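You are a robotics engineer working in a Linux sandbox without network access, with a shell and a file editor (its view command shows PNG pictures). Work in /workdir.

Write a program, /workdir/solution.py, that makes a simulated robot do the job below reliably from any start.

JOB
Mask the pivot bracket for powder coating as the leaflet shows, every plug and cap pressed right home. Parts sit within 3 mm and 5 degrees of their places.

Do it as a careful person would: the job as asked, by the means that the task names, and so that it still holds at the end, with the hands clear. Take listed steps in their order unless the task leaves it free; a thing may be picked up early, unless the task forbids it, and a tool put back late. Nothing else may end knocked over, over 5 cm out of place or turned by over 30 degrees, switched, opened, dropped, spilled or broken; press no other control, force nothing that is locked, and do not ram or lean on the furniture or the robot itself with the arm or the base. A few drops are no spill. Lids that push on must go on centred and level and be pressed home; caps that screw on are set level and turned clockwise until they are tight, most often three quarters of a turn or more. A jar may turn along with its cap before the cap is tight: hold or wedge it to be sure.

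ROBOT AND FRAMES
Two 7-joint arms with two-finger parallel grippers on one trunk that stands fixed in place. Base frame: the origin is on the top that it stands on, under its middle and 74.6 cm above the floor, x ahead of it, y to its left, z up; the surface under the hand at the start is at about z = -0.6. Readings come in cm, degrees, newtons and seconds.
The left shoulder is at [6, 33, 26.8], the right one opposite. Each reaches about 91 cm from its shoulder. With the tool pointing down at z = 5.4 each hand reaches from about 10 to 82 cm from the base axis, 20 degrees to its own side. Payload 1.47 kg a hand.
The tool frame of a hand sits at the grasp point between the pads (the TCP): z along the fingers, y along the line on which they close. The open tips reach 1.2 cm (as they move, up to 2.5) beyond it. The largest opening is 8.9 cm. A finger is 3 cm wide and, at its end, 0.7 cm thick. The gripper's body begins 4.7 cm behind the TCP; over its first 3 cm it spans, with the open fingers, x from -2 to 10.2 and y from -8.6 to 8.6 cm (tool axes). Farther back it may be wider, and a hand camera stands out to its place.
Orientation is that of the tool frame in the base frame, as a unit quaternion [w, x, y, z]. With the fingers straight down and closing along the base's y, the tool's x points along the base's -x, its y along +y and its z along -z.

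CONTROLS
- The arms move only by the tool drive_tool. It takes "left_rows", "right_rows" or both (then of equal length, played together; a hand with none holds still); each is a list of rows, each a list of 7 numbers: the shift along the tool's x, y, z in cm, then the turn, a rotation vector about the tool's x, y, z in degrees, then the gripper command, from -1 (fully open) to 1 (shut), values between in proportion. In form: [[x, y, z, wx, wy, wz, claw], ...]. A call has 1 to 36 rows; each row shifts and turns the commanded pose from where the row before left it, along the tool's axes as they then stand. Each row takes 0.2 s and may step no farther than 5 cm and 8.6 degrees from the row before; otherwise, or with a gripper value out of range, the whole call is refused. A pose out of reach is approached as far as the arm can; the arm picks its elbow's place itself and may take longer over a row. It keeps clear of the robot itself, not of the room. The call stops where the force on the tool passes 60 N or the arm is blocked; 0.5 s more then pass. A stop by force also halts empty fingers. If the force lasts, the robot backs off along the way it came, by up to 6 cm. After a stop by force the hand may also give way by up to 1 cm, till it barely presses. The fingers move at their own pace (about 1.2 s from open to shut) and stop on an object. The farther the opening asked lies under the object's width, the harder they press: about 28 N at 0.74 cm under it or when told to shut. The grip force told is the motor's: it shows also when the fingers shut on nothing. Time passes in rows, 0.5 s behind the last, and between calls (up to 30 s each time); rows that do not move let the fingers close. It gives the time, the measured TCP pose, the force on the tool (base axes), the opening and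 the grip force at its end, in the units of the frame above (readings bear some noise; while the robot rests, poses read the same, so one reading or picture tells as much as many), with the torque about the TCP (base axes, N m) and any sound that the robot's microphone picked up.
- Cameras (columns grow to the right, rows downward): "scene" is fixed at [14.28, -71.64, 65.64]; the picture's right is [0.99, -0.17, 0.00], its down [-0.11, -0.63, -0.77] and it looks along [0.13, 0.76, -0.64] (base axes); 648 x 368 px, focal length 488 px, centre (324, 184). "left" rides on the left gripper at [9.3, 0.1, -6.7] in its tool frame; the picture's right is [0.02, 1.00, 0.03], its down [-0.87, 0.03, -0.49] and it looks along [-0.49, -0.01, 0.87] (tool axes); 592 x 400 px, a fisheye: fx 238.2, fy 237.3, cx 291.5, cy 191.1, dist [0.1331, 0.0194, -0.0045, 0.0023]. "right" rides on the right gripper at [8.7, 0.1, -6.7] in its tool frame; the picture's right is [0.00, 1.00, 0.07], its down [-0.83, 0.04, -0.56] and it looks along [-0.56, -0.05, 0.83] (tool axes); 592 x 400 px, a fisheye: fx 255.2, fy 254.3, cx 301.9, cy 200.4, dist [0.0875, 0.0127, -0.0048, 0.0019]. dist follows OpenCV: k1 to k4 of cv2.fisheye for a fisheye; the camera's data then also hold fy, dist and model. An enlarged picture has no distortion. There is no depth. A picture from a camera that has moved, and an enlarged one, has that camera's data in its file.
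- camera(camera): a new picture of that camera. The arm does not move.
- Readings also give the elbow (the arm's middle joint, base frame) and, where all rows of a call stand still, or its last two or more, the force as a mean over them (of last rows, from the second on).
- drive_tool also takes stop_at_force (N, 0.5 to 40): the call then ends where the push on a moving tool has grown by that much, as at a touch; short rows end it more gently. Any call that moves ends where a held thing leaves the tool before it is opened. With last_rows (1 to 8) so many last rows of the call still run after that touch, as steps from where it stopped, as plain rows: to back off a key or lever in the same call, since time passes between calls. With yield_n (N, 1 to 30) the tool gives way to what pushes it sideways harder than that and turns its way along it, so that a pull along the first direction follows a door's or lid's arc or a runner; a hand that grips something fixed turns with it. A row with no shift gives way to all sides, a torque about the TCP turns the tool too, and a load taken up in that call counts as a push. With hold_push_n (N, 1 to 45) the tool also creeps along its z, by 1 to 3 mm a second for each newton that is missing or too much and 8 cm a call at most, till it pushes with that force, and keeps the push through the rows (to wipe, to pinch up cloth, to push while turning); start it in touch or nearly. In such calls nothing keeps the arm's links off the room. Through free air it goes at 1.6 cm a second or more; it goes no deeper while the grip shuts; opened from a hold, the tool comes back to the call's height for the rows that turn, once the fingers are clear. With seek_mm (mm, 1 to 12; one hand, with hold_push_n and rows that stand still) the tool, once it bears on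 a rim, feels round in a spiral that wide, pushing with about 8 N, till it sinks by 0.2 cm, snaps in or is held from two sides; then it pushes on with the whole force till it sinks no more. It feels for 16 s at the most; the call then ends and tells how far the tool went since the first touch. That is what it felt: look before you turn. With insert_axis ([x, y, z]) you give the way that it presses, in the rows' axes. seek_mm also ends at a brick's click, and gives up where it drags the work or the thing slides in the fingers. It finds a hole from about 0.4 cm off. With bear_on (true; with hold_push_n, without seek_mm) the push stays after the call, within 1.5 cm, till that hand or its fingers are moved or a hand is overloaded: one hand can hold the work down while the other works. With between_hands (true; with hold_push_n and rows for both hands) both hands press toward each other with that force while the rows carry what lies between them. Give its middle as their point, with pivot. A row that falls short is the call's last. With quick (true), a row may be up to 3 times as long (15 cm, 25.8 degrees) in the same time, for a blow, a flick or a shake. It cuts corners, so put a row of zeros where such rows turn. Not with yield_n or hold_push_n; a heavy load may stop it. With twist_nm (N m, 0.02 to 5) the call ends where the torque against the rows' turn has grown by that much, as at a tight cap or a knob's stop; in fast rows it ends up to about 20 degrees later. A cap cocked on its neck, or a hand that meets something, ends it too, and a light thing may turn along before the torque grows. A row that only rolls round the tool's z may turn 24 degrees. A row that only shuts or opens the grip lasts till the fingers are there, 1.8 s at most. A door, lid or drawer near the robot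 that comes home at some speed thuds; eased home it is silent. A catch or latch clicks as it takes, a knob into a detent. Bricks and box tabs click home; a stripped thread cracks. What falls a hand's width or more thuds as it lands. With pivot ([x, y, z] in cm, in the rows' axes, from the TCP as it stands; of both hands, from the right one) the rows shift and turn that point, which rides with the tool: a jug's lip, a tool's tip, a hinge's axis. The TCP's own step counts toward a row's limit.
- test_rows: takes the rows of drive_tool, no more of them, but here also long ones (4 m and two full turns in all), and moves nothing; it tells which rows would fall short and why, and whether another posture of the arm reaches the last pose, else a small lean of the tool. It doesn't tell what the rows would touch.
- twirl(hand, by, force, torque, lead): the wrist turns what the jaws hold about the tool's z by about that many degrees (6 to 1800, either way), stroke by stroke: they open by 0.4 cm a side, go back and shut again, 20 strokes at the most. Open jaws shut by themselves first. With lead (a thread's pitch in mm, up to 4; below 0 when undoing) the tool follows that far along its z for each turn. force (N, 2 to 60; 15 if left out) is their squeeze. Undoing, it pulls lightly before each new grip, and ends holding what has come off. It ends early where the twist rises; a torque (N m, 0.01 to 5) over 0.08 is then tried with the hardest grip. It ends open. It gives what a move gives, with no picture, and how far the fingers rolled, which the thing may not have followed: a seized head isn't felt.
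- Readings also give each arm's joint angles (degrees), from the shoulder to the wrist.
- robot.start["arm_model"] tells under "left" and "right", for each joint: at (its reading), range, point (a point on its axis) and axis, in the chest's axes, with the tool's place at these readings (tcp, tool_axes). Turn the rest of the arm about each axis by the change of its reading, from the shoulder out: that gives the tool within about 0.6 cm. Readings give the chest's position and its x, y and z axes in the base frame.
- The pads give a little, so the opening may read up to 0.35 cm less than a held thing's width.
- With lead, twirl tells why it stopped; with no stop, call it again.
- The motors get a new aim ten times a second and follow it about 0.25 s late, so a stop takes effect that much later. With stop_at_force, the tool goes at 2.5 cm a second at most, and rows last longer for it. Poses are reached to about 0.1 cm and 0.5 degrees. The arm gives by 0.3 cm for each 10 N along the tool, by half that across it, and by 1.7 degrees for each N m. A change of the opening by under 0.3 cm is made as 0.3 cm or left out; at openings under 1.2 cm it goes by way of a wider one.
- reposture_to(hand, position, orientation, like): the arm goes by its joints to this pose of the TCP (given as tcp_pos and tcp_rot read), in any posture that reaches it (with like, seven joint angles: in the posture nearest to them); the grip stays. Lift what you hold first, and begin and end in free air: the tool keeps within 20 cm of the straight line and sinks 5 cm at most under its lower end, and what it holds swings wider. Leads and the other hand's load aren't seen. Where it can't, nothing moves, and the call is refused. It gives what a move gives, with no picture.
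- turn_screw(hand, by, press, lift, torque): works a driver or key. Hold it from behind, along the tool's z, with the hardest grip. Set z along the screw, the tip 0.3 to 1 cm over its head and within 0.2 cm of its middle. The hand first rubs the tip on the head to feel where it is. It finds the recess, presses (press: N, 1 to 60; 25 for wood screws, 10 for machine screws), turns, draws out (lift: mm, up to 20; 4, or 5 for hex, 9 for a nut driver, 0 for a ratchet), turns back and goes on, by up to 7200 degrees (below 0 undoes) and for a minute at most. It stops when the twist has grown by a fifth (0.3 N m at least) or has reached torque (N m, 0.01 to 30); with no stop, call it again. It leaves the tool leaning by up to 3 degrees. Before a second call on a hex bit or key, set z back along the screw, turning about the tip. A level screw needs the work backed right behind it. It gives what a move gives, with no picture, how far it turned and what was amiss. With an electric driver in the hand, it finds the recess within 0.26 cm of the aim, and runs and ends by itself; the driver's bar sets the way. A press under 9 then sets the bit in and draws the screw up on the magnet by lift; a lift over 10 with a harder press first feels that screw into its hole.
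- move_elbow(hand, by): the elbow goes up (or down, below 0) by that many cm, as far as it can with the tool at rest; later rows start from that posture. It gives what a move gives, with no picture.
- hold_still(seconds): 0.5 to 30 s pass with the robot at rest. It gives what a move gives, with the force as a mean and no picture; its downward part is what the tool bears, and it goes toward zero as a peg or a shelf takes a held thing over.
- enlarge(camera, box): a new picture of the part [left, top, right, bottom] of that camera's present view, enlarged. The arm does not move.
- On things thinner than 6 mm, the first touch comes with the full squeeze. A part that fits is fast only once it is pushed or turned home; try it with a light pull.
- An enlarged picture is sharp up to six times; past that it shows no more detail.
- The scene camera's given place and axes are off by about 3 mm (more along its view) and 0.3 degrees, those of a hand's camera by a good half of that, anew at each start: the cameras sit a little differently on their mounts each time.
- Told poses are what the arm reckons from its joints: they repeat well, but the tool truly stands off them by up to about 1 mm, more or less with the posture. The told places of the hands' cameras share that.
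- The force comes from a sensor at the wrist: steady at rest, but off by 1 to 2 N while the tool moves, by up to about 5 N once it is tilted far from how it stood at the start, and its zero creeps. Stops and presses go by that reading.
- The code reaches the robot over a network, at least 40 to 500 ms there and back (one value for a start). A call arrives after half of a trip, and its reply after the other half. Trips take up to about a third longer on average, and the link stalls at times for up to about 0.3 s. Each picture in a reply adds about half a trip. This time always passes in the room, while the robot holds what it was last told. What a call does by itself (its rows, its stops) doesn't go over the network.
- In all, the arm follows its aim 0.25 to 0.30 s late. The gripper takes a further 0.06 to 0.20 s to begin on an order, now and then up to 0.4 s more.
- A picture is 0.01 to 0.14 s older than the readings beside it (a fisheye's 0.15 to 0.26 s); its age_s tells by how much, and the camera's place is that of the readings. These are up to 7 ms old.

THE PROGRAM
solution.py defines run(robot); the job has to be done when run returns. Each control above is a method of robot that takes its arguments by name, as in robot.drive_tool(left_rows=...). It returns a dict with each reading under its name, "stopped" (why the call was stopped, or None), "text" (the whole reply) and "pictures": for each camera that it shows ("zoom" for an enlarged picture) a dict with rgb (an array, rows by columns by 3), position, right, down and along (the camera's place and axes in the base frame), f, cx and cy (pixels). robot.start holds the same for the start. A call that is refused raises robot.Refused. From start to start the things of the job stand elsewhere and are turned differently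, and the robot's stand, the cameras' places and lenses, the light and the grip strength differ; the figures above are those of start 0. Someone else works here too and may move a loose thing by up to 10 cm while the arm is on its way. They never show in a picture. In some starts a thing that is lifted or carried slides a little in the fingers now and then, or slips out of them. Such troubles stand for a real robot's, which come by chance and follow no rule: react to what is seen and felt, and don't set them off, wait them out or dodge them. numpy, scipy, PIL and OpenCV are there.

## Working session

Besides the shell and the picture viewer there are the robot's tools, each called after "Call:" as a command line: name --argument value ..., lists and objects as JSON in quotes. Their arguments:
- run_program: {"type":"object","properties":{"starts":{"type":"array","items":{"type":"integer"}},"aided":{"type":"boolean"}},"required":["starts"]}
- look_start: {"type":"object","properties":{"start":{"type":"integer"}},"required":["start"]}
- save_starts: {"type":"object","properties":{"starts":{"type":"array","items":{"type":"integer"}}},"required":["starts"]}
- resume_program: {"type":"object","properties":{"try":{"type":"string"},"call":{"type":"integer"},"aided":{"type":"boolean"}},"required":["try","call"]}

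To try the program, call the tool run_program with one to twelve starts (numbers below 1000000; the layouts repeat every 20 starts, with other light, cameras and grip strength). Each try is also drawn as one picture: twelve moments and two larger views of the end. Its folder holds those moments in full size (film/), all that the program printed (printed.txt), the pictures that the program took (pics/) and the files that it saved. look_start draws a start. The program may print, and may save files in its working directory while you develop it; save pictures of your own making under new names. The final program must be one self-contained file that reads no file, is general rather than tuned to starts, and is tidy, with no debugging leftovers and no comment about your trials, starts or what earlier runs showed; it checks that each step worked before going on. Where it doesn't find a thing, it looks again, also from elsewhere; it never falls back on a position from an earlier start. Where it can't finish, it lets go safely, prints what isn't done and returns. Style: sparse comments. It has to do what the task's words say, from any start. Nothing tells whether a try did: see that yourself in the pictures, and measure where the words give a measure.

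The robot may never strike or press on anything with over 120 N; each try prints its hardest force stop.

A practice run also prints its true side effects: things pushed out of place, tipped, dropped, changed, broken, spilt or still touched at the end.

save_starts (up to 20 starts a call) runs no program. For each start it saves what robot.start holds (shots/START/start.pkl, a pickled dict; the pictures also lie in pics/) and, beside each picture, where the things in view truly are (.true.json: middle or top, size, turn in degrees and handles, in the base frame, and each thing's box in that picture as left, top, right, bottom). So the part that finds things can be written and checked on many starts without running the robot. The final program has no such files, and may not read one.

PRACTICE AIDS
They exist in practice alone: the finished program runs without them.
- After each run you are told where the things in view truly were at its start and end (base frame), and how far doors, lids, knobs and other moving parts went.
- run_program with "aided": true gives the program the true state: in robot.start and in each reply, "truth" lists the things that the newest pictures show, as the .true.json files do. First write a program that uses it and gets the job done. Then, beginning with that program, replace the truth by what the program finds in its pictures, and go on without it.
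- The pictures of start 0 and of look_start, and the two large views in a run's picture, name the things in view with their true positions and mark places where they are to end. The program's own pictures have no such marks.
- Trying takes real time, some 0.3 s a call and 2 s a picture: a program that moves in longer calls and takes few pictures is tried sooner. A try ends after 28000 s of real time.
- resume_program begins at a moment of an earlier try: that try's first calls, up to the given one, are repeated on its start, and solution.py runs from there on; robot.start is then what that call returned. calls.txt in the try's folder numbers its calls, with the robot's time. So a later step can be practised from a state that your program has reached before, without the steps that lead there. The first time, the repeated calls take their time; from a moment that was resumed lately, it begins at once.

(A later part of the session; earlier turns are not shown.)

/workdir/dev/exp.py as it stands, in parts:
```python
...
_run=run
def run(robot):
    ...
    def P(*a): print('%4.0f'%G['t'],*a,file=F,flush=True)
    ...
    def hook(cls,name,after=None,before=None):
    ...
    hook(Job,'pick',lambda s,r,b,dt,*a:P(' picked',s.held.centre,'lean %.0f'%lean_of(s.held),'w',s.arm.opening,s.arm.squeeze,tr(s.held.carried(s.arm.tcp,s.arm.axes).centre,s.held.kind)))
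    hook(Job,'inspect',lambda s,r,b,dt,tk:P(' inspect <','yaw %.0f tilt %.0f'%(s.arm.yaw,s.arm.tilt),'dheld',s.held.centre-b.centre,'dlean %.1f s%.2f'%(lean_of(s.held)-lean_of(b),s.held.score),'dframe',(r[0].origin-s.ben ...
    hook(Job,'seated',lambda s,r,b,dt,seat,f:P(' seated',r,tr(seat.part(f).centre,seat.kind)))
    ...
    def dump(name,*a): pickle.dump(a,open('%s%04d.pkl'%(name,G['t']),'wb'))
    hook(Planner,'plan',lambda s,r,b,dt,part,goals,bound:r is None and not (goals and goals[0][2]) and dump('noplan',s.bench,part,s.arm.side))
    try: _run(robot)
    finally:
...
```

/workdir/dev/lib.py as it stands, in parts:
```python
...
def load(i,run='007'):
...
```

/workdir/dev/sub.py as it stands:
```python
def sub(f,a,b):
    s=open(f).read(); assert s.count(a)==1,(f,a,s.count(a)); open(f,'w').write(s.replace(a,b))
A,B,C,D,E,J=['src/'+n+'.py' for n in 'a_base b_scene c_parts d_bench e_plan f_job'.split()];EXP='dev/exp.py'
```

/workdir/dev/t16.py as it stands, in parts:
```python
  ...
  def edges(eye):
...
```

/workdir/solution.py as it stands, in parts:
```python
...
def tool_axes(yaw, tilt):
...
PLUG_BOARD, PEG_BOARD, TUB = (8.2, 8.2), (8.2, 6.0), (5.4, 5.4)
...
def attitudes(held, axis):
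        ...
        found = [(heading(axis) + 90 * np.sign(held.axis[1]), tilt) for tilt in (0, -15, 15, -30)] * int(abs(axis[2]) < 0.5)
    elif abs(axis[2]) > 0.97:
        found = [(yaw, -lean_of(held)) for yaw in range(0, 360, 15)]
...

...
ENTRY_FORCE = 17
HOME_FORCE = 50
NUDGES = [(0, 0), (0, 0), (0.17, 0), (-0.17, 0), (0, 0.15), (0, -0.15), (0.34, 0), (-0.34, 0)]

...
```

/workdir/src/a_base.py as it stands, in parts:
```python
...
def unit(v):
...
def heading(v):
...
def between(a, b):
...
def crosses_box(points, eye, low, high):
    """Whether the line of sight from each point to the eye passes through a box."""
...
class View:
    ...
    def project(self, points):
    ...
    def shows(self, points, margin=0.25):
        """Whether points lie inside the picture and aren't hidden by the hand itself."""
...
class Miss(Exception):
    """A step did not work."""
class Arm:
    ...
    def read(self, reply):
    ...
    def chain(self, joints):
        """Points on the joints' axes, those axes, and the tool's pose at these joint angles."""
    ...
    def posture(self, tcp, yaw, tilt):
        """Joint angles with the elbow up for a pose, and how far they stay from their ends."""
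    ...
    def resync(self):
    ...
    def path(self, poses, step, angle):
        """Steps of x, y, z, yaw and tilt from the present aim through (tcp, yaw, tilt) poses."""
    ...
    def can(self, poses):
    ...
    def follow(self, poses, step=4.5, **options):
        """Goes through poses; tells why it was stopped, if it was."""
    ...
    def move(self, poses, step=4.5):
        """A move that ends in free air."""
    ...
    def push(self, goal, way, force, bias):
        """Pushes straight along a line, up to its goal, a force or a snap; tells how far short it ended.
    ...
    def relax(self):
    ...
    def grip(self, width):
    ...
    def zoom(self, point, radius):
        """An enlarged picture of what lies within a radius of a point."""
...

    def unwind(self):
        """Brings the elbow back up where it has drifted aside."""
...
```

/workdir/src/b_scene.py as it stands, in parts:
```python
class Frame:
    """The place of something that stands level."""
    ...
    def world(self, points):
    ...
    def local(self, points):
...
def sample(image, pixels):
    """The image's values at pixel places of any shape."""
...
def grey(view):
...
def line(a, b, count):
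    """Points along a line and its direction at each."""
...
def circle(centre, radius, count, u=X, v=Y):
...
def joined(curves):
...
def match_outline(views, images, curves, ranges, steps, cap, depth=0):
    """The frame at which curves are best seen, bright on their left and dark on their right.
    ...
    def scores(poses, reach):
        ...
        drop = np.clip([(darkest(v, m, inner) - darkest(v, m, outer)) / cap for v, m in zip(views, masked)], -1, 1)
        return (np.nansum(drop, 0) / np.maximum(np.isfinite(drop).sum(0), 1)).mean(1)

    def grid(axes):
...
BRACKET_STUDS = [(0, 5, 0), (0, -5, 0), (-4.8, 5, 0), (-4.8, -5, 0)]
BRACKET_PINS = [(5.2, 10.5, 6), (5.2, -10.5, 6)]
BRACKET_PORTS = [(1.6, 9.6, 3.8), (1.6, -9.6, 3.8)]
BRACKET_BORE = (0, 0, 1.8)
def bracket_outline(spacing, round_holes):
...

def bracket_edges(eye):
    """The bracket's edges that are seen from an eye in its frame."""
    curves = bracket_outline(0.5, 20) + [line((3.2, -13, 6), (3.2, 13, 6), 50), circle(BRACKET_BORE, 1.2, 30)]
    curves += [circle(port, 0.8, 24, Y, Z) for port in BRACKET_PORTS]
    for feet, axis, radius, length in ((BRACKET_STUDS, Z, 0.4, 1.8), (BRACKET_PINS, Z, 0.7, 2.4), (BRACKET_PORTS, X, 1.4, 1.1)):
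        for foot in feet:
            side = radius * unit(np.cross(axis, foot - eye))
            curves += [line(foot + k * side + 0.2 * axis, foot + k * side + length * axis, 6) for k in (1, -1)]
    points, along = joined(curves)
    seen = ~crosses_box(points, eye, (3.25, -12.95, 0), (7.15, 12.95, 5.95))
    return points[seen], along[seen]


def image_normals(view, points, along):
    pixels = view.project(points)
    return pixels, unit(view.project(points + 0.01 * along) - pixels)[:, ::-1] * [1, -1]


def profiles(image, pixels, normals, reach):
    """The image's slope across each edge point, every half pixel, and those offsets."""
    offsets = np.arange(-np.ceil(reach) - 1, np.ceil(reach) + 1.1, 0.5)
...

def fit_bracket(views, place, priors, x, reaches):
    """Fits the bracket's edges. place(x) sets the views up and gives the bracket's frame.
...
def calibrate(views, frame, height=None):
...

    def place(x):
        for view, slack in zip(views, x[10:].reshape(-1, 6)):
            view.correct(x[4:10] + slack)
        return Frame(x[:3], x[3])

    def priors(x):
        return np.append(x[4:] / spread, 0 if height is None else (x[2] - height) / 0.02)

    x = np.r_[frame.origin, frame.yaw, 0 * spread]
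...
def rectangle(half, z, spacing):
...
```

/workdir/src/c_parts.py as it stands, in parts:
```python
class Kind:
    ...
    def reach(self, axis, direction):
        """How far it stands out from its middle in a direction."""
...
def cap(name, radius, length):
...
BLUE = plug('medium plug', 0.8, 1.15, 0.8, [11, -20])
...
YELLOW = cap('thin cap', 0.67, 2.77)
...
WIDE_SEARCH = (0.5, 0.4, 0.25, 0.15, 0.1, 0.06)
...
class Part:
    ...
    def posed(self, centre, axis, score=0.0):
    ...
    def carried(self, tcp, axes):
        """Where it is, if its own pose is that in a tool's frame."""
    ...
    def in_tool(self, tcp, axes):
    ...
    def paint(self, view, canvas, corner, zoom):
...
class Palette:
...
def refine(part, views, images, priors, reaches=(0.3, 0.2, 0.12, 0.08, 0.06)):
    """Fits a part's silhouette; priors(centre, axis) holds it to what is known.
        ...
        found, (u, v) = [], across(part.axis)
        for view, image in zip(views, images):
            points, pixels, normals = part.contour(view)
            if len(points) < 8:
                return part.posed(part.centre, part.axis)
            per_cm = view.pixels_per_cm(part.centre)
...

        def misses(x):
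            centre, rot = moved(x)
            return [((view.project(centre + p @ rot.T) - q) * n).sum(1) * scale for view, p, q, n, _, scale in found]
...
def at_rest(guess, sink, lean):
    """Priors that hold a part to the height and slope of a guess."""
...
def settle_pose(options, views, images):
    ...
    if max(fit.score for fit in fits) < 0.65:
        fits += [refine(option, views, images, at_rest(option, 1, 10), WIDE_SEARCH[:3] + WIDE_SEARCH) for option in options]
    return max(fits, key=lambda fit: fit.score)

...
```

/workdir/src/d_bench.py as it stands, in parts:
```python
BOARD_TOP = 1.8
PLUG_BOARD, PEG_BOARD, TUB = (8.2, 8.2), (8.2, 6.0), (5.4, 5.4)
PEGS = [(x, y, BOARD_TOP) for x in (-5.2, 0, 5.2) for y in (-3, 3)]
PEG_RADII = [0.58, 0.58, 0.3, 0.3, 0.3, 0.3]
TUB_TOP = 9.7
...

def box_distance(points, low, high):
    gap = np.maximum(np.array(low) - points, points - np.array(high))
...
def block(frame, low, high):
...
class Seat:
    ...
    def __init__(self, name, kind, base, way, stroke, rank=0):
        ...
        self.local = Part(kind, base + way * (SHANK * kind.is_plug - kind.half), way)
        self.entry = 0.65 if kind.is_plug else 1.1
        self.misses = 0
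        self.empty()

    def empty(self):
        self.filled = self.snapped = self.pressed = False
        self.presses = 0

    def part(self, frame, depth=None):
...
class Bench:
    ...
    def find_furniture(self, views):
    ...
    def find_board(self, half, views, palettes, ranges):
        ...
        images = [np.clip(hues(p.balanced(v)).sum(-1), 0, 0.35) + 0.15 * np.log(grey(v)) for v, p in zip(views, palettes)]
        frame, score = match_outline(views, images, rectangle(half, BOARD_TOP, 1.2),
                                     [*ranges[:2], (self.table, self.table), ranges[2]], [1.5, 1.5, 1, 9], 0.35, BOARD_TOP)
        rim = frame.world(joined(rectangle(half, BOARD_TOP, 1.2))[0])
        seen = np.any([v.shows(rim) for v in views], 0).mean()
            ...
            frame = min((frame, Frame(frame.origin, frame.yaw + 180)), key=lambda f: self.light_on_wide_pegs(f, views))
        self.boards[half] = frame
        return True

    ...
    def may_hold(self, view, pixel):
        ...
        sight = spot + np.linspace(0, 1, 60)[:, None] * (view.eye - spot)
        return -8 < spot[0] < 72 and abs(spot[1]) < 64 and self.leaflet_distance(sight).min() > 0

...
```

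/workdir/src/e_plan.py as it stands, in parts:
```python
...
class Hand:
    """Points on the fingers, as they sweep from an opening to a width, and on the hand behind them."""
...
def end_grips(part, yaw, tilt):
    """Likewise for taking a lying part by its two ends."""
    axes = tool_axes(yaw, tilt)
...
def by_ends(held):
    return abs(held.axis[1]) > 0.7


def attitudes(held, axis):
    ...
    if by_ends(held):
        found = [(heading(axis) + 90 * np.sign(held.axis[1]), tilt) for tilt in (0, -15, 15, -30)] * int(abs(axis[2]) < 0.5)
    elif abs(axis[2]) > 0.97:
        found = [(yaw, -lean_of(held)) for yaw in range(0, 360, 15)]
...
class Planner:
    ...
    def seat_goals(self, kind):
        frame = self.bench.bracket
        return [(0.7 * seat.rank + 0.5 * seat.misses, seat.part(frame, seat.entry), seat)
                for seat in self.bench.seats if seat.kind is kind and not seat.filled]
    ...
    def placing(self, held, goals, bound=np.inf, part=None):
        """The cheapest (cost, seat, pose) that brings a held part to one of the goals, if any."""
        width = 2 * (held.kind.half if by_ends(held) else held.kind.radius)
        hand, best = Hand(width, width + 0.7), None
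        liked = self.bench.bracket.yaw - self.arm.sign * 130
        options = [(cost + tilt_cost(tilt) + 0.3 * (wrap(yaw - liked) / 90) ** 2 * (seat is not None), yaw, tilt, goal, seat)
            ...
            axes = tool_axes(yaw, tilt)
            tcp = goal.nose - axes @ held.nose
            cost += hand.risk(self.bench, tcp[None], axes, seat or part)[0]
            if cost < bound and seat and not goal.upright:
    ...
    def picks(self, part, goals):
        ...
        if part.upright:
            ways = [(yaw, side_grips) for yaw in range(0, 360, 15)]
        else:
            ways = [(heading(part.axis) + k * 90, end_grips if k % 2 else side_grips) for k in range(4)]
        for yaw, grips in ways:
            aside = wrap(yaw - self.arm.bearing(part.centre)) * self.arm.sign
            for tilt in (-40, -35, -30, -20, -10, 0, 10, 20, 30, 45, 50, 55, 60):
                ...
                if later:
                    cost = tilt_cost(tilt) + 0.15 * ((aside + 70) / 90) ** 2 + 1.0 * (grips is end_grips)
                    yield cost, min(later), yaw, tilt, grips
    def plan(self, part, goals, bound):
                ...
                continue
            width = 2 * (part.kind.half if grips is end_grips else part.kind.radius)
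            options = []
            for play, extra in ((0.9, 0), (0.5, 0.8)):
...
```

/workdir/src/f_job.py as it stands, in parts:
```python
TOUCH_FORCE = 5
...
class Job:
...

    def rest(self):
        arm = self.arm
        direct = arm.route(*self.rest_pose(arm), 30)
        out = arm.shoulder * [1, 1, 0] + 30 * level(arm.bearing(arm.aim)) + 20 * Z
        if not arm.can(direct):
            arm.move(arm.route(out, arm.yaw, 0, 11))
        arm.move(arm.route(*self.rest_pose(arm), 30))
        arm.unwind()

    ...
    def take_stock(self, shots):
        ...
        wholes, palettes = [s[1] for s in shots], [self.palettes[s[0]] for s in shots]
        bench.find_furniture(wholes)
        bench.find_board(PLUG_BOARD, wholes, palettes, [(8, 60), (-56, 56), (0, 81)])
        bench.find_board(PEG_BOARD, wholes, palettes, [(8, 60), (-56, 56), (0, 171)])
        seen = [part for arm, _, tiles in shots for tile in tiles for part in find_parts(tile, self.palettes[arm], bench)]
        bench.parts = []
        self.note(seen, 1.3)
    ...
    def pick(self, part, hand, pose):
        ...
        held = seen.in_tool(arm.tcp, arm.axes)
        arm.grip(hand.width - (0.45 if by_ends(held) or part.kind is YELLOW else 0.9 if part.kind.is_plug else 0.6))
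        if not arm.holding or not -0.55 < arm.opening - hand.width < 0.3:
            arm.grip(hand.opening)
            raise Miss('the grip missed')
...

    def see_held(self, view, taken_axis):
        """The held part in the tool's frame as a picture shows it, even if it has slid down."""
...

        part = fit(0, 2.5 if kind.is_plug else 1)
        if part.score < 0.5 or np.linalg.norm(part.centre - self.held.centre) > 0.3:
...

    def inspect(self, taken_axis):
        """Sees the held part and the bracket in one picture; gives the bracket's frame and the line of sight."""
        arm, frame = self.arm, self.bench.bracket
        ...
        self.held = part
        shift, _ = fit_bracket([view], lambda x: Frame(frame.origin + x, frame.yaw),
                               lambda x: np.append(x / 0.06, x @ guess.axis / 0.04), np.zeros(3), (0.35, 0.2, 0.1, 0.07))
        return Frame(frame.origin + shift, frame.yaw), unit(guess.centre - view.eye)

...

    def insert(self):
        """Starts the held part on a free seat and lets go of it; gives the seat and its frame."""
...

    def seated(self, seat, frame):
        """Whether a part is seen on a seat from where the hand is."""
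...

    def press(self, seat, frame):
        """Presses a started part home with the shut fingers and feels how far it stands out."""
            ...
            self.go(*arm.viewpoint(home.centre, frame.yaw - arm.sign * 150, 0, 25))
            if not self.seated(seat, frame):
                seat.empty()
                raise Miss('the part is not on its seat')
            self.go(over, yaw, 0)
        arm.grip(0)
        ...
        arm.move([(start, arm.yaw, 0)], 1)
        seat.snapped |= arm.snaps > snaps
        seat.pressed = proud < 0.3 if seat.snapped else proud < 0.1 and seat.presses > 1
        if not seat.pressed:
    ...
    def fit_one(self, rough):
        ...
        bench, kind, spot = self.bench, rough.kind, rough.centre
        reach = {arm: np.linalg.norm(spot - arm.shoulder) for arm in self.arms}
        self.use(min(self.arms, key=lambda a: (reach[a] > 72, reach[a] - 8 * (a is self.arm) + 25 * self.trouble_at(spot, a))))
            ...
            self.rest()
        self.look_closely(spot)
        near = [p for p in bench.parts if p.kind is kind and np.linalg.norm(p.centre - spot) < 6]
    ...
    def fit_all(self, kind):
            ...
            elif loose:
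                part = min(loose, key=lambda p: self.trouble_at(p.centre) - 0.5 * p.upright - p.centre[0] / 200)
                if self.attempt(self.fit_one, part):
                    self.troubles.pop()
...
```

```bash
cd /workdir && cp -r src /tmp/src_019 && cat > /tmp/e.py <<'E'
import sys;sys.path.insert(0,'dev')
from sub import *
import re
def cut(f,a,b,new):
    s=open(f).read();i=s.index(a);j=s.index(b,i) if b else len(s);open(f,'w').write(s[:i]+new+s[j:])
# ---- base
cut(A,'    def unwind(self):',None,'''    def unwind(self, tcp, yaw, tilt):
        """Goes by the joints to a pose with the elbow up, where they have drifted far from that."""
        start, change = self.joints, self.posture(tcp, yaw, tilt)[0] - self.joints
        for share in np.linspace(0, 1, int(np.abs(change).max() / 35) + 1)[1:]:
            joints = start + share * change
            joints[3] -= 12 * np.sin(np.pi * share)
            _, _, at, axes = self.chain(joints)
            x, y, z, w = Rotation.from_matrix(axes).as_quat().tolist()
            with contextlib.suppress(self.robot.Refused):
                self.read(self.robot.reposture_to(hand=self.side, position=at.tolist(),
                                                  orientation=[w, x, y, z], like=joints.tolist()))
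        self.resync()


''')
# ---- scene
cut(B,'def bracket_edges','def image_normals','''def bracket_edges(eye):
    """The bracket's edges that are seen from an eye in its frame."""
    curves = bracket_outline(0.5, 20) + [line((3.2, -13, z), (3.2, 13, z), 50) for z in (0, 6)]
    curves += [circle(BRACKET_BORE, 1.2, 30)] + [circle(port, 0.8, 24, Y, Z) for port in BRACKET_PORTS]
    for feet, axis, radius, length in ((BRACKET_STUDS, Z, 0.4, 2.2), (BRACKET_PINS, Z, 0.7, 2.8), (BRACKET_PORTS, X, 1.4, 1.5)):
        for foot in feet:
            side = unit(np.cross(axis, foot - eye))
            curves += [line(foot + r * side + 0.2 * axis, foot + r * side + (length - 0.4) * axis, 6) for r in (radius, -radius)]
            if axis is Z:
                curves.append(circle(foot + length * Z, radius - 0.1, 16))
                curves.append([near_half[:9] for near_half in circle(foot, radius, 16, side, np.cross(Z, side))])
    points, along = joined(curves)
    hidden = (crosses_box(points, eye, (3.25, -12.95, 0), (7.15, 12.95, 5.95))
              | crosses_box(points, eye, (-1.7, -1.7, 0), (1.7, 1.7, 1.75)))
    for port in BRACKET_PORTS:
        hidden |= (points[:, 2] < 1) & crosses_box(points - port, eye - port, (0, -1.3, -1.3), (1.6, 1.3, 1.3))
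    return points[~hidden], along[~hidden]


''')
cut(B,'def fit_bracket','    def misses(x):\n        frame','''def fit_edges(views, edges, place, priors, x, reaches, parts=()):
    """Fits a thing's edges(eye) where no parts hide them. place(x) sets the views up and gives its frame.

    Gives x and the least share of edges that agree in any view.
    """
    images, covers = [grey(v) for v in views], [np.zeros(v.rgb.shape[:2], np.uint8) for v in views]
    for view, cover in zip(views, covers):
        for part in parts:
            if (part.centre - view.eye) @ view.axes[:, 2] > 4:
                part.paint(view, cover, 0, 1)
        cv2.dilate(cover, np.ones((int(view.focal[0] / 50) | 1,) * 2, np.uint8), cover)

''')
sub(B,'''        for view, image in zip(views, images):
            points, along = bracket_edges(frame.local(view.eye))
            seen = view.shows(frame.world(points))
''','''        for view, image, cover in zip(views, images, covers):
            points, along = edges(frame.local(view.eye))
            seen = view.shows(frame.world(points), 0.15) & (sample(cover, view.project(frame.world(points))) == 0)
''')
sub(B,'fit_bracket(views, place','fit_edges(views, bracket_edges, place')
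sub(B,'''        return (np.nansum(drop, 0) / np.maximum(np.isfinite(drop).sum(0), 1)).mean(1)
''','''        nearness = np.array([(40 / np.linalg.norm(poses[:, None, :3] - v.eye, axis=-1)) ** 6 for v in views]) * np.isfinite(drop)
        return (np.nansum(drop * nearness, 0) / (nearness.sum(0) + 1e-9)).mean(1)
''')
# ---- parts
sub(C,'''        fits += [refine(option, views, images, at_rest(option, 1, 10), WIDE_SEARCH[:3] + WIDE_SEARCH) for option in options]
''','''        for fit in list(fits):
            free = refine(fit, views, images, at_rest(fit, 1, 10), WIDE_SEARCH[:3] + WIDE_SEARCH)
            rests = abs(free.centre[2] - fit.centre[2]) < 0.35 and between(free.axis, fit.axis) < 7
            fits.append(fit.posed(fit.centre, fit.axis, free.score + 0.1) if rests else free)
''')
# ---- bench
sub(D,'def box_distance','''def board_edges(half, eye):
    """The edges of a board's top, the foot of the sides that face an eye, and the tops of its pegs."""
    feet = [(points, along) for points, along in rectangle(half, 0, 0.8) if np.cross(along[0], Z) @ (eye - points[0]) > 3]
    pegs = [circle(peg + Z, radius - 0.06, 14) for peg, radius in zip(PEGS, PEG_RADII) if half == PEG_BOARD]
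    return joined(rectangle(half, BOARD_TOP, 0.5) + feet + pegs)


def box_distance''')
cut(D,'        frame, score = match_outline(views, images, rectangle(half, BOARD_TOP, 1.2)','        rim = frame.world','''        for other in set(self.boards) - {half}:
            rim = self.boards[other].world(joined(rectangle(other, BOARD_TOP, 2) + rectangle(other, 0, 2))[0])
            for view, image in zip(views, images):
                if ((rim - view.eye) @ view.axes[:, 2]).min() > 1:
                    cv2.fillConvexPoly(image, cv2.convexHull(view.project(rim).astype(np.int32)), float('nan'))
        frame, score = match_outline(views, images, rectangle(half, BOARD_TOP, 1.2),
                                     [*ranges[:2], (self.table, self.table), ranges[2]], [1.5, 1.5, 1, 9], 0.35, BOARD_TOP)
''')
sub(D,'''        self.boards[half] = frame
''','''
        def place(x):
            return Frame(frame.origin + x * [1, 1, 0], frame.yaw + 8 * x[2])

        nearest = sorted(views, key=lambda v: np.linalg.norm(v.eye - frame.origin))[:2]
        shift, _ = fit_edges(nearest, lambda eye: board_edges(half, eye), place, lambda x: x / 0.3, np.zeros(3), (0.6, 0.3, 0.15))
        self.boards[half] = place(shift)
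''')
sub(D,"self.entry = 0.65 if kind.is_plug else 1.1","self.entry = 0.65 if kind.is_plug else 1.3")
# ---- plan
sub(E,'''    """Likewise for taking a lying part by its two ends."""''','''    """Likewise for taking a lying part by its two ends, squarely or askew."""''')
sub(E,'''    return abs(held.axis[1]) > 0.7
''','''    return abs(held.axis[1]) > 0.3


def grip_width(held):
    return held.kind.reach(held.axis, Y) + held.kind.reach(held.axis, -Y) if by_ends(held) else 2 * held.kind.radius
''')
sub(E,'''        found = [(heading(axis) + 90 * np.sign(held.axis[1]), tilt) for tilt in (0, -15, 15, -30)] * int(abs(axis[2]) < 0.5)
''','''        tilts = (0, -15, 15, -30) if abs(held.axis[1]) > 0.93 else [float(np.degrees(np.arctan(held.axis[2] / held.axis[0])))]
        found = [(heading(axis) + side, tilt) for tilt in tilts for side in (0, 90, -90) if abs(axis[2]) < 0.5]
''')
sub(E,'''        width = 2 * (held.kind.half if by_ends(held) else held.kind.radius)
        hand, best = Hand(width, width + 0.7), None
''','''        hand, best = Hand(grip_width(held), grip_width(held) + 0.7), None
''')
sub(E,'''            tcp = goal.nose - axes @ held.nose
''','''            tcp = goal.nose - axes @ held.nose if seat else goal.centre - axes @ held.centre
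''')
sub(E,'''            ways = [(yaw, side_grips) for yaw in range(0, 360, 15)]
        else:
            ways = [(heading(part.axis) + k * 90, end_grips if k % 2 else side_grips) for k in range(4)]
        for yaw, grips in ways:
''','''            ways = [(yaw, side_grips, 0) for yaw in range(0, 360, 15)]
        else:
            ways = [(heading(part.axis) + by, end_grips if by % 180 else side_grips, 7 if by % 90 else by % 180 / 90)
                    for by in np.arange(0, 360, 22.5)]
        for yaw, grips, extra in ways:
''')
sub(E,' + 1.0 * (grips is end_grips)',' + extra')
sub(E,"            width = 2 * (part.kind.half if grips is end_grips else part.kind.radius)\n","            width = grip_width(part.in_tool(part.centre, axes))\n")
# ---- job
cut(J,'    def rest(self):','    def use','''    def rest(self):
        arm, pose = self.arm, self.rest_pose(self.arm)
        route = arm.route(*pose, 30)
        arm.follow(route if arm.can(route) else route[:1])
        arm.unwind(*pose)
        arm.move(arm.route(*pose, 30))

''')
sub(J,"        bench.find_furniture(wholes)\n","        bench.find_furniture(wholes)\n        known, bench.boards = bench.boards, {}\n")
sub(J,"(-56, 56), (0, 171)])\n","(-56, 56), (0, 171)])\n        bench.boards = {**known, **bench.boards}\n")
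sub(D,"-8 < spot[0] < 72 and abs(spot[1]) < 64","-3 < spot[0] < 72 and abs(spot[1]) < 62")
cut(J,"        arm.grip(hand.width - (0.45","            arm.grip(hand.opening)",'''        askew = by_ends(held) and abs(held.axis[1]) < 0.93
        arm.grip(hand.width - (hand.width if askew else 0.45 if by_ends(held) or part.kind is YELLOW else 0.9 if part.kind.is_plug else 0.6))
        if not arm.holding or not (askew or -0.55 < arm.opening - hand.width < 0.3):
''')
cut(J,"        part = fit(0, 2.5","    def inspect",'''        part = fit(0, lean or (1.5 if kind.is_plug else 0.3))
        if not lean and (part.score < 0.5 or np.linalg.norm((part.centre - self.held.centre)[::2]) > 0.2):
            def merit(p):
                return p.score - 0.5 * np.linalg.norm((arm.axes @ (p.centre - self.held.centre))[:2]) + 0.1 * (p is part)

            return max([part] + [fit(drop, 6) for drop in np.arange(0, 2.5, 0.25)], key=merit)
        return part

''')
sub(J,"def see_held(self, view, taken_axis):","def see_held(self, view, taken_axis, lean=None):")
cut(J,"        shift, _ = fit_bracket(","        return Frame(frame.origin + shift",'''        hiding = [guess] + self.bench.parts + [seat.part(frame) for seat in self.bench.seats if seat.filled]
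        shift, _ = fit_edges([view], bracket_edges, lambda x: Frame(frame.origin + x, frame.yaw),
                             lambda x: np.append(x / 0.06, x @ guess.axis / 0.04), np.zeros(3), (0.3, 0.15, 0.1, 0.06), hiding)
''')
cut(J,"    def insert(self):","    def seated",'''    def start_plug(self, seat, mouth, way):
        """Pushes a plug in till it holds, from where its nose is at the mouth; tells whether it does."""
        arm = self.arm
        bias, snaps, goal, home = arm.force, arm.snaps, mouth + 0.8 * way, mouth + seat.stroke * way
        if arm.push(goal, way, TOUCH_FORCE, bias) > 0.72 or arm.push(goal, way, ENTRY_FORCE, bias) > 0.45:
            return False
        hand = Hand(2 * BLUE.radius, 2 * BLUE.radius + 0.7)
        if seat.kind is BLUE and arm.snaps == snaps and np.isfinite(hand.risk(self.bench, home[None], arm.axes, seat)[0]):
            arm.push(home + 0.25 * way, way, HOME_FORCE - 4, bias)
        return True

    def start_cap(self, seat, mouth, way):
        """Likewise for a cap. One that lands on its rim gives in the light grip, which only a picture shows."""
        arm, before = self.arm, self.held
        bias, sight = arm.force, unit(before.centre - arm.lens.eye)
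        short = arm.push(mouth + 0.6 * way, way, 2 * TOUCH_FORCE, bias)
        after = self.see_held(arm.zoom(before.carried(arm.tcp, arm.axes).nose, 6), before.axis, 6)
        moved = max(np.linalg.norm((after.at(s) - before.at(s))[::2]) for s in (0, 2 * seat.kind.half))
        if moved > 0.3 or after.score < 0.4 * before.score:
            self.held = after
            raise Miss('the part has slid in the fingers')
        if short + moved > 0.35:
            if sight @ before.axis > 0.4:
                # The touch tells what one picture can't: how far from the camera the cap is held.
                before.centre += sight * np.clip((short - 0.6) / (sight @ before.axis), -0.2, 0.2)
            return False
        arm.grip(0)
        hand = Hand(2 * seat.kind.radius, 2 * seat.kind.radius + 0.7)
        depths = np.linspace(seat.entry, seat.stroke, 5)
        free = np.isfinite(hand.risk(self.bench, mouth + depths[:, None] * way, arm.axes, seat))
        arm.push(mouth + depths[free].max(initial=seat.entry) * way, way, CAP_FORCE, bias)
        return True

    def insert(self):
        """Starts the held part on a free seat and lets go of it; gives the seat and its frame."""
        arm, taken, kind = self.arm, self.held, self.held.kind
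        seat, planned = self.approach(), taken
        for _ in range(len(NUDGES)):
            frame = self.inspect(taken.axis)
            way = seat.part(frame).axis
            if np.linalg.norm(self.held.centre - taken.centre) > 0.9 or between(self.held.axis, taken.axis) > 15:
                raise Miss('the part has slid in the fingers')
            if between(arm.axes @ self.held.axis, way) > 4 or np.linalg.norm(self.held.nose - planned.nose) > 0.5:
                seat, planned = self.approach(), self.held
                continue
            hover, snaps = (arm.aim, arm.yaw, arm.tilt), arm.snaps
            nudge = np.dot(NUDGES[seat.tries % len(NUDGES)], [unit(np.cross(arm.axes[:, 1], way)), arm.axes[:, 1]])
            seat.tries += 1
            mouth = seat.part(frame, 0).nose - arm.axes @ self.held.nose + nudge
            holds = (self.start_plug if kind.is_plug else self.start_cap)(seat, mouth, way)
            arm.relax()
            if holds:
                arm.grip(2 * kind.radius + 0.7)
                self.held, seat.filled, seat.snapped = None, True, arm.snaps > snaps
                arm.shift(-0.3 * way, 0.5)
                return seat, frame
            arm.move([hover], 0.5)
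        raise Miss('the part does not go on')

''')
sub(J,"; gives the bracket's frame and the line of sight.","; gives the bracket's frame.")
sub(J,"        return Frame(frame.origin + shift, frame.yaw), unit(guess.centre - view.eye)","        return Frame(frame.origin + shift, frame.yaw)")
sub(D,"        self.misses = 0\n","")
sub(D,"        self.presses = 0\n","        self.tries = self.presses = 0\n")
sub(E,"0.5 * seat.misses","0.06 * seat.tries")
sub(J,'''            if not self.seated(seat, frame):
                seat.empty()
                raise Miss('the part is not on its seat')
''','''            if not self.seated(seat, frame):
                raise self.lost(seat)
''')
sub(J,'''            seat.empty()
            raise Miss('the part is not on its seat')
''','''            raise self.lost(seat)
''')
sub(J,'''        seat.snapped |= arm.snaps > snaps
''','''        if proud < -0.4:
            raise self.lost(seat)
        seat.snapped |= arm.snaps > snaps
''')
sub(J,'''    def press(self, seat, frame):''','''    def lost(self, seat):
        """Notes that a seat's part has to be looked for round it."""
        seat.empty()
        self.bench.parts.append(seat.part(self.bench.bracket))
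        return Miss('the part is not on its seat')

    def press(self, seat, frame):''')
cut(J,"        reach = {arm: np.linalg.norm(spot - arm.shoulder)","        self.look_closely(spot)",'''        reach = {arm: np.linalg.norm((spot - arm.shoulder)[:2]) for arm in self.arms}
        self.use(min(self.arms, key=lambda a: (reach[a] > 74, abs(reach[a] - 30) - 7 * (a is self.arm) + 22 * self.trouble_at(spot, a))))
        if self.trouble_at(spot, self.arm) or abs(self.arm.joints[2]) > 60 or self.arm.joints[5] < 0:
            self.rest()
        self.troubles.append((spot, self.arm))
''')
sub(J,'''                part = min(loose, key=lambda p: self.trouble_at(p.centre) - 0.5 * p.upright - p.centre[0] / 200)
''','''                over_plate = block(bench.bracket, (-7, -13, 0), (7, 13, 9))
                part = min(loose, key=lambda p: self.trouble_at(p.centre) - 2 * (over_plate(p.centre) < 0) - 0.5 * p.upright - p.centre[0] / 200)
''')
# ---- exp
sub(EXP,"(r[0].origin-s.bench","(r.origin-s.bench")
sub(EXP,"    try: _run(robot)","""    def sh(s,r,b,dt,view,ax,lean=None):
        if lean: P('  check dnose',r.nose-s.held.nose,'dback',r.at(0)-s.held.at(0),'s%.2f'%r.score,'w',s.arm.opening,s.arm.squeeze)
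    hook(Job,'see_held',sh)
    def ins(s,r,b,dt,tk):
        c=s.held.carried(s.arm.tcp,s.arm.axes).centre;T=[t for t in G.get('last',[]) if 'masking' in t['name']]
        dump('ins',G['view'],b,s.held,tk,s.palettes[s.arm],r,T and min(T,key=lambda t:np.linalg.norm(t['centre']-c)))
    hook(Job,'inspect',ins,lambda s,tk:s.held)
    try: _run(robot)""")
E
python3 /tmp/e.py && cat >> dev/sub.py <<'E'
def cut(f,a,b,new):
    s=open(f).read();i=s.index(a);j=s.index(b,i) if b else len(s);open(f,'w').write(s[:i]+new+s[j:])
E
cat dev/t6.py | head -30; cd dev; python3 t17.py | head -4; df -h /workdir | tail -1
```

```text
from lib import *
def setup(i):
    V,T=load(i);w=open(f'/workdir/runs/007_start{i}/out.txt').read().split('fit')[1].replace('[',' ').replace(']',' ').split()
    tb=[t['foot_top_z'][0] for t in T if 'board' in t['name']][0]
    f=Frame([float(w[0]),float(w[1]),tb+2.4],float(w[3]))
    for h in ('left','right'):
        g,m,ag=calibrate([v for v in V if v.tag=='br' and v.hand==h],f,tb+2.4)
        for v in V:
            if v.hand==h: v.correct(m)
    b=Bench(g,[np.array([0.,0,-1]),np.array([6.,33,-1]),np.array([6.,-33,-1])])
    P={h:Palette([v for v in V if v.tag=='tile' and v.hand==h],b) for h in ('left','right')}
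    F=[v for v in V if v.tag=='fish'];b.find_furniture(F)
    for half,yr in ((PLUG_BOARD,(-5,55)),(PEG_BOARD,(-58,0))):
        b.find_board(half,F,[P[v.hand] for v in F],[(8,60),yr,(0,84 if half==PLUG_BOARD else 174)])
    return V,T,b,P
if __name__=='__main__':
  ims=[];out={}
  for i in S10:
    t0=time.time();V,T,b,P=setup(i);out[i]=(V,T,b,P);s=''
    for n,f,per in (('plug board',b.boards.get(PLUG_BOARD),90),('peg board',b.boards.get(PEG_BOARD),360),('leaflet',b.leaflet,90),('offcuts tub',b.tub,90)):
        t=[t for t in T if t['name']==n]
        if t and f: s+=f" {n[:4]} {f.local(t[0]['centre'])[:2]} {(f.yaw-t[0]['yaw']+per/2)%per-per/2:.1f}"
        else: s+=f' {n[:4]} {bool(t)} {f and f.origin[:2].round()}'
    print(i,s,round(time.time()-t0))
  pickle.dump(out,open('cache.pkl','wb'))
12 0497 [-13.58  40.38  -1.58] 14 (np.float64(5.954482105945075), <lib.Hand object at 0x7ff4c0eb1f90>, (array([18.92, 33.39,  2.07]), np.float64(257.4595552436856), 45))
    167/45 r4 s-3, 167/50 r3 s-3, 167/55 r3 s-1, 167/60 r2 s1, -170/45 r1 s-3, -170/50 r1 s-3, -170/55 r1 s-2, -170/60 r1 s0, -147/30 r1 s8, -147/45 r1 s-0, -147/50 r1 s-1, -147/55 r1 s-0, -147/60 r1 s1, -125/0 r3 s-22, -125/10 r1 s-12, -125/20 r1 s-4, -125/30 r1 s4, -125/45 r1 s2, -125/50 r1 s1, -125/55 r1 s0, -125/60 r1 s0, -102/45 r1 s5, -102/50 r1 s2, -102/55 r1 s-1, -102/60 r1 s-1, -57/-20 r1 s-4, -57/-10 r1 s-12, -57/0 r3 s-22, -35/-20 r1 s-1, -35/-10 r0 s-10, -35/0 r0 s-22, -12/-10 r1 s-4, -12/0 r0 s-15, 9/-35 r1 s14, 9/-30 r1 s10, 9/-20 r1 s1, 9/-10 r0 s-9, 9/0 r0 s-21, 32/-35 r1 s12, 32/-30 r1 s8, 32/-20 r1 s-1, 32/-10 r0 s-10, 32/0 r0 s-21, 54/-35 r1 s8, 54/-30 r1 s4, 54/-20 r1 s-4, 54/-10 r1 s-12, 54/0 r3 s-21, 99/45 r1 s5, 99/50 r1 s2, 99/55 r2 s-0, 122/0 r3 s-21, 122/10 r1 s-12, 122/20 r1 s-4, 122/30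 r1 s4, 122/45 r1 s2, 122/50 r1 s1, 122/55 r2 s0, 144/30 r1 s8, 144/45 r1 s-0, 144/50 r1 s-1, 144/55 r2 s-0
9 0499 [-15.22  30.29  -1.58] 3 (np.float64(10.883320921563117), <lib.Hand object at 0x7ff4da4f1b00>, (array([ 5.52, 11.01,  2.29]), np.float64(178.54637266707692), 45))
    -68/10 r1 s-4, -68/20 r1 s-10, -46/45 r1 s-0, -46/50 r1 s1, -46/55 r1 s2, -46/60 r1 s3, 21/-30 r1 s4, 21/-20 r1 s1, 21/-10 r1 s0, 43/-30 r1 s-5, 43/-20 r1 s-5, 43/-10 r1 s-2, 43/0 r4 s2, 66/-10 r1 s-9, 66/0 r0 s-1, 88/-20 r1 s-10, 88/-10 r1 s-3, 88/0 r4 s3, 111/-20 r1 s-10, 111/-10 r1 s-4, 133/-35 r1 s-3, 178/45 r1 s11, 178/50 r1 s7, 178/55 r1 s5, 178/60 r1 s3, -158/10 r2 s0, -158/20 r2 s1, -158/30 r1 s4, -158/45 r1 s9, -158/50 r1 s7, -158/55 r1 s2, -158/60 r1 s-2, -136/45 r1 s-2, -136/50 r1 s-0, -136/55 r1 s1, -136/60 r1 s2
/dev/vda        252G  4.4G   77G   6% /
```

```bash
cd /workdir && cat > /tmp/e.py <<'E'
import sys;sys.path.insert(0,'dev')
from sub import *
cut(E,"        tilts = (0, -15, 15, -30) if","    elif abs(axis[2]) > 0.97",'''        turned = {tilt: tool_axes(0, tilt) @ held.axis for tilt in (0, -15, 15, -30, 30, 45)}
        found = [(heading(axis) - heading(a), tilt) for tilt, a in turned.items() if max(abs(a[2]), abs(axis[2])) < 0.37]
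''')
sub(J,"HOME_FORCE = 50\n","CAP_FORCE = 28\nHOME_FORCE = 50\n")
sub('dev/t6.py',"(PLUG_BOARD,(-5,55)),(PEG_BOARD,(-58,0))","(PLUG_BOARD,(-56,56)),(PEG_BOARD,(-56,56))")
E
python3 /tmp/e.py; cd dev; python3 t6.py; cd ..; cat src/*.py dev/exp.py > solution.py
```

```text
0  plug [ 0.19 -0.05] 0.3 peg  [0.03 0.03] 0.1 leaf [ 9.64 -0.13] 0.5 offc True None 8
1  plug [0.08 0.04] 0.4 peg  [ 0.01 -0.08] 179.7 leaf [9.56 0.05] 0.2 offc True None 8
2  plug [-0.03  0.14] -0.4 peg  [0.1  0.04] 0.6 leaf [ 9.59 -0.07] 0.2 offc True None 8
4  plug [-0.2   0.16] 0.4 peg  [0.   0.03] -0.4 leaf [ 9.49 -0.12] -0.5 offc [-0.47 -0.37] -0.6 8
5  plug [-0.13  0.07] 0.4 peg  [0.02 0.05] 0.5 leaf [ 9.48 -0.13] 0.5 offc [ 0.07 -0.23] -0.5 8
7  plug [0.15 0.14] -0.4 peg  [0.1  0.13] 0.3 leaf [9.46 0.12] -0.8 offc True None 8
9  plug [0.1 0.1] 0.3 peg  [-0.13  0.22] -0.6 leaf [9.61 0.07] -0.5 offc [0.04 0.06] -1.4 8
13  plug [0.05 0.12] 0.4 peg  [0.1  0.06] -0.3 leaf [9.46 0.04] -0.8 offc [-0.03 -0.17] 0.4 8
16  plug [-0.04 -0.08] -0.2 peg  [0.06 0.04] -0.3 leaf [9.47 0.04] 0.0 offc True None 8
17  plug [0.   0.05] -0.3 peg  [0.04 0.16] -0.2 leaf [9.7  0.25] 0.0 offc True None 8
```

```bash
cd /workdir/dev && cat > t19.py <<'E'
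from lib import *
D=pickle.load(open('cache.pkl','rb'))
for i,(V,T,b,P) in D.items():
    F=[v for v in V if v.tag=='fish'];t=[t for t in T if 'tub' in t['name']][0]
    f,s=match_outline(F,[np.log(grey(v)) for v in F], rectangle(TUB, TUB_TOP, 1.5),[(20, 75), (36, 66), (b.table,)*2, (-45, 45)], [1.5, 1.5, 1, 10], 0.4, TUB_TOP)
    print(i,t['centre'],f.origin[:2],'%.2f'%s,[(t['name'],t['centre']) for t in T if not any(k in t['name'] for k in('masking','board','leaflet','tub','bracket'))])
E
python3 t19.py | cut -c1-200
```

```text
0 [62.0, 57.9, 4.2] [73.25 41.34] 0.36 []
1 [64.6, 45.7, 4.6] [65.   45.56] 0.36 []
2 [64.7, 50.8, 4.5] [45.5  57.75] 0.31 []
4 [63.6, 38.3, 4.8] [64.16 38.53] 0.74 []
5 [71.7, 34.4, 4.3] [71.56 34.59] 0.75 []
7 [56.0, 50.2, 3.9] [72.31 42.19] 0.31 []
9 [38.1, 50.7, 4.4] [38.09 50.62] 0.97 []
13 [30.5, 47.2, 3.9] [30.41 47.34] 0.95 []
16 [65.6, 55.2, 4.6] [43.44 34.59] 0.56 []
17 [56.9, 48.2, 4.1] [71.38 39.  ] 0.32 []
```

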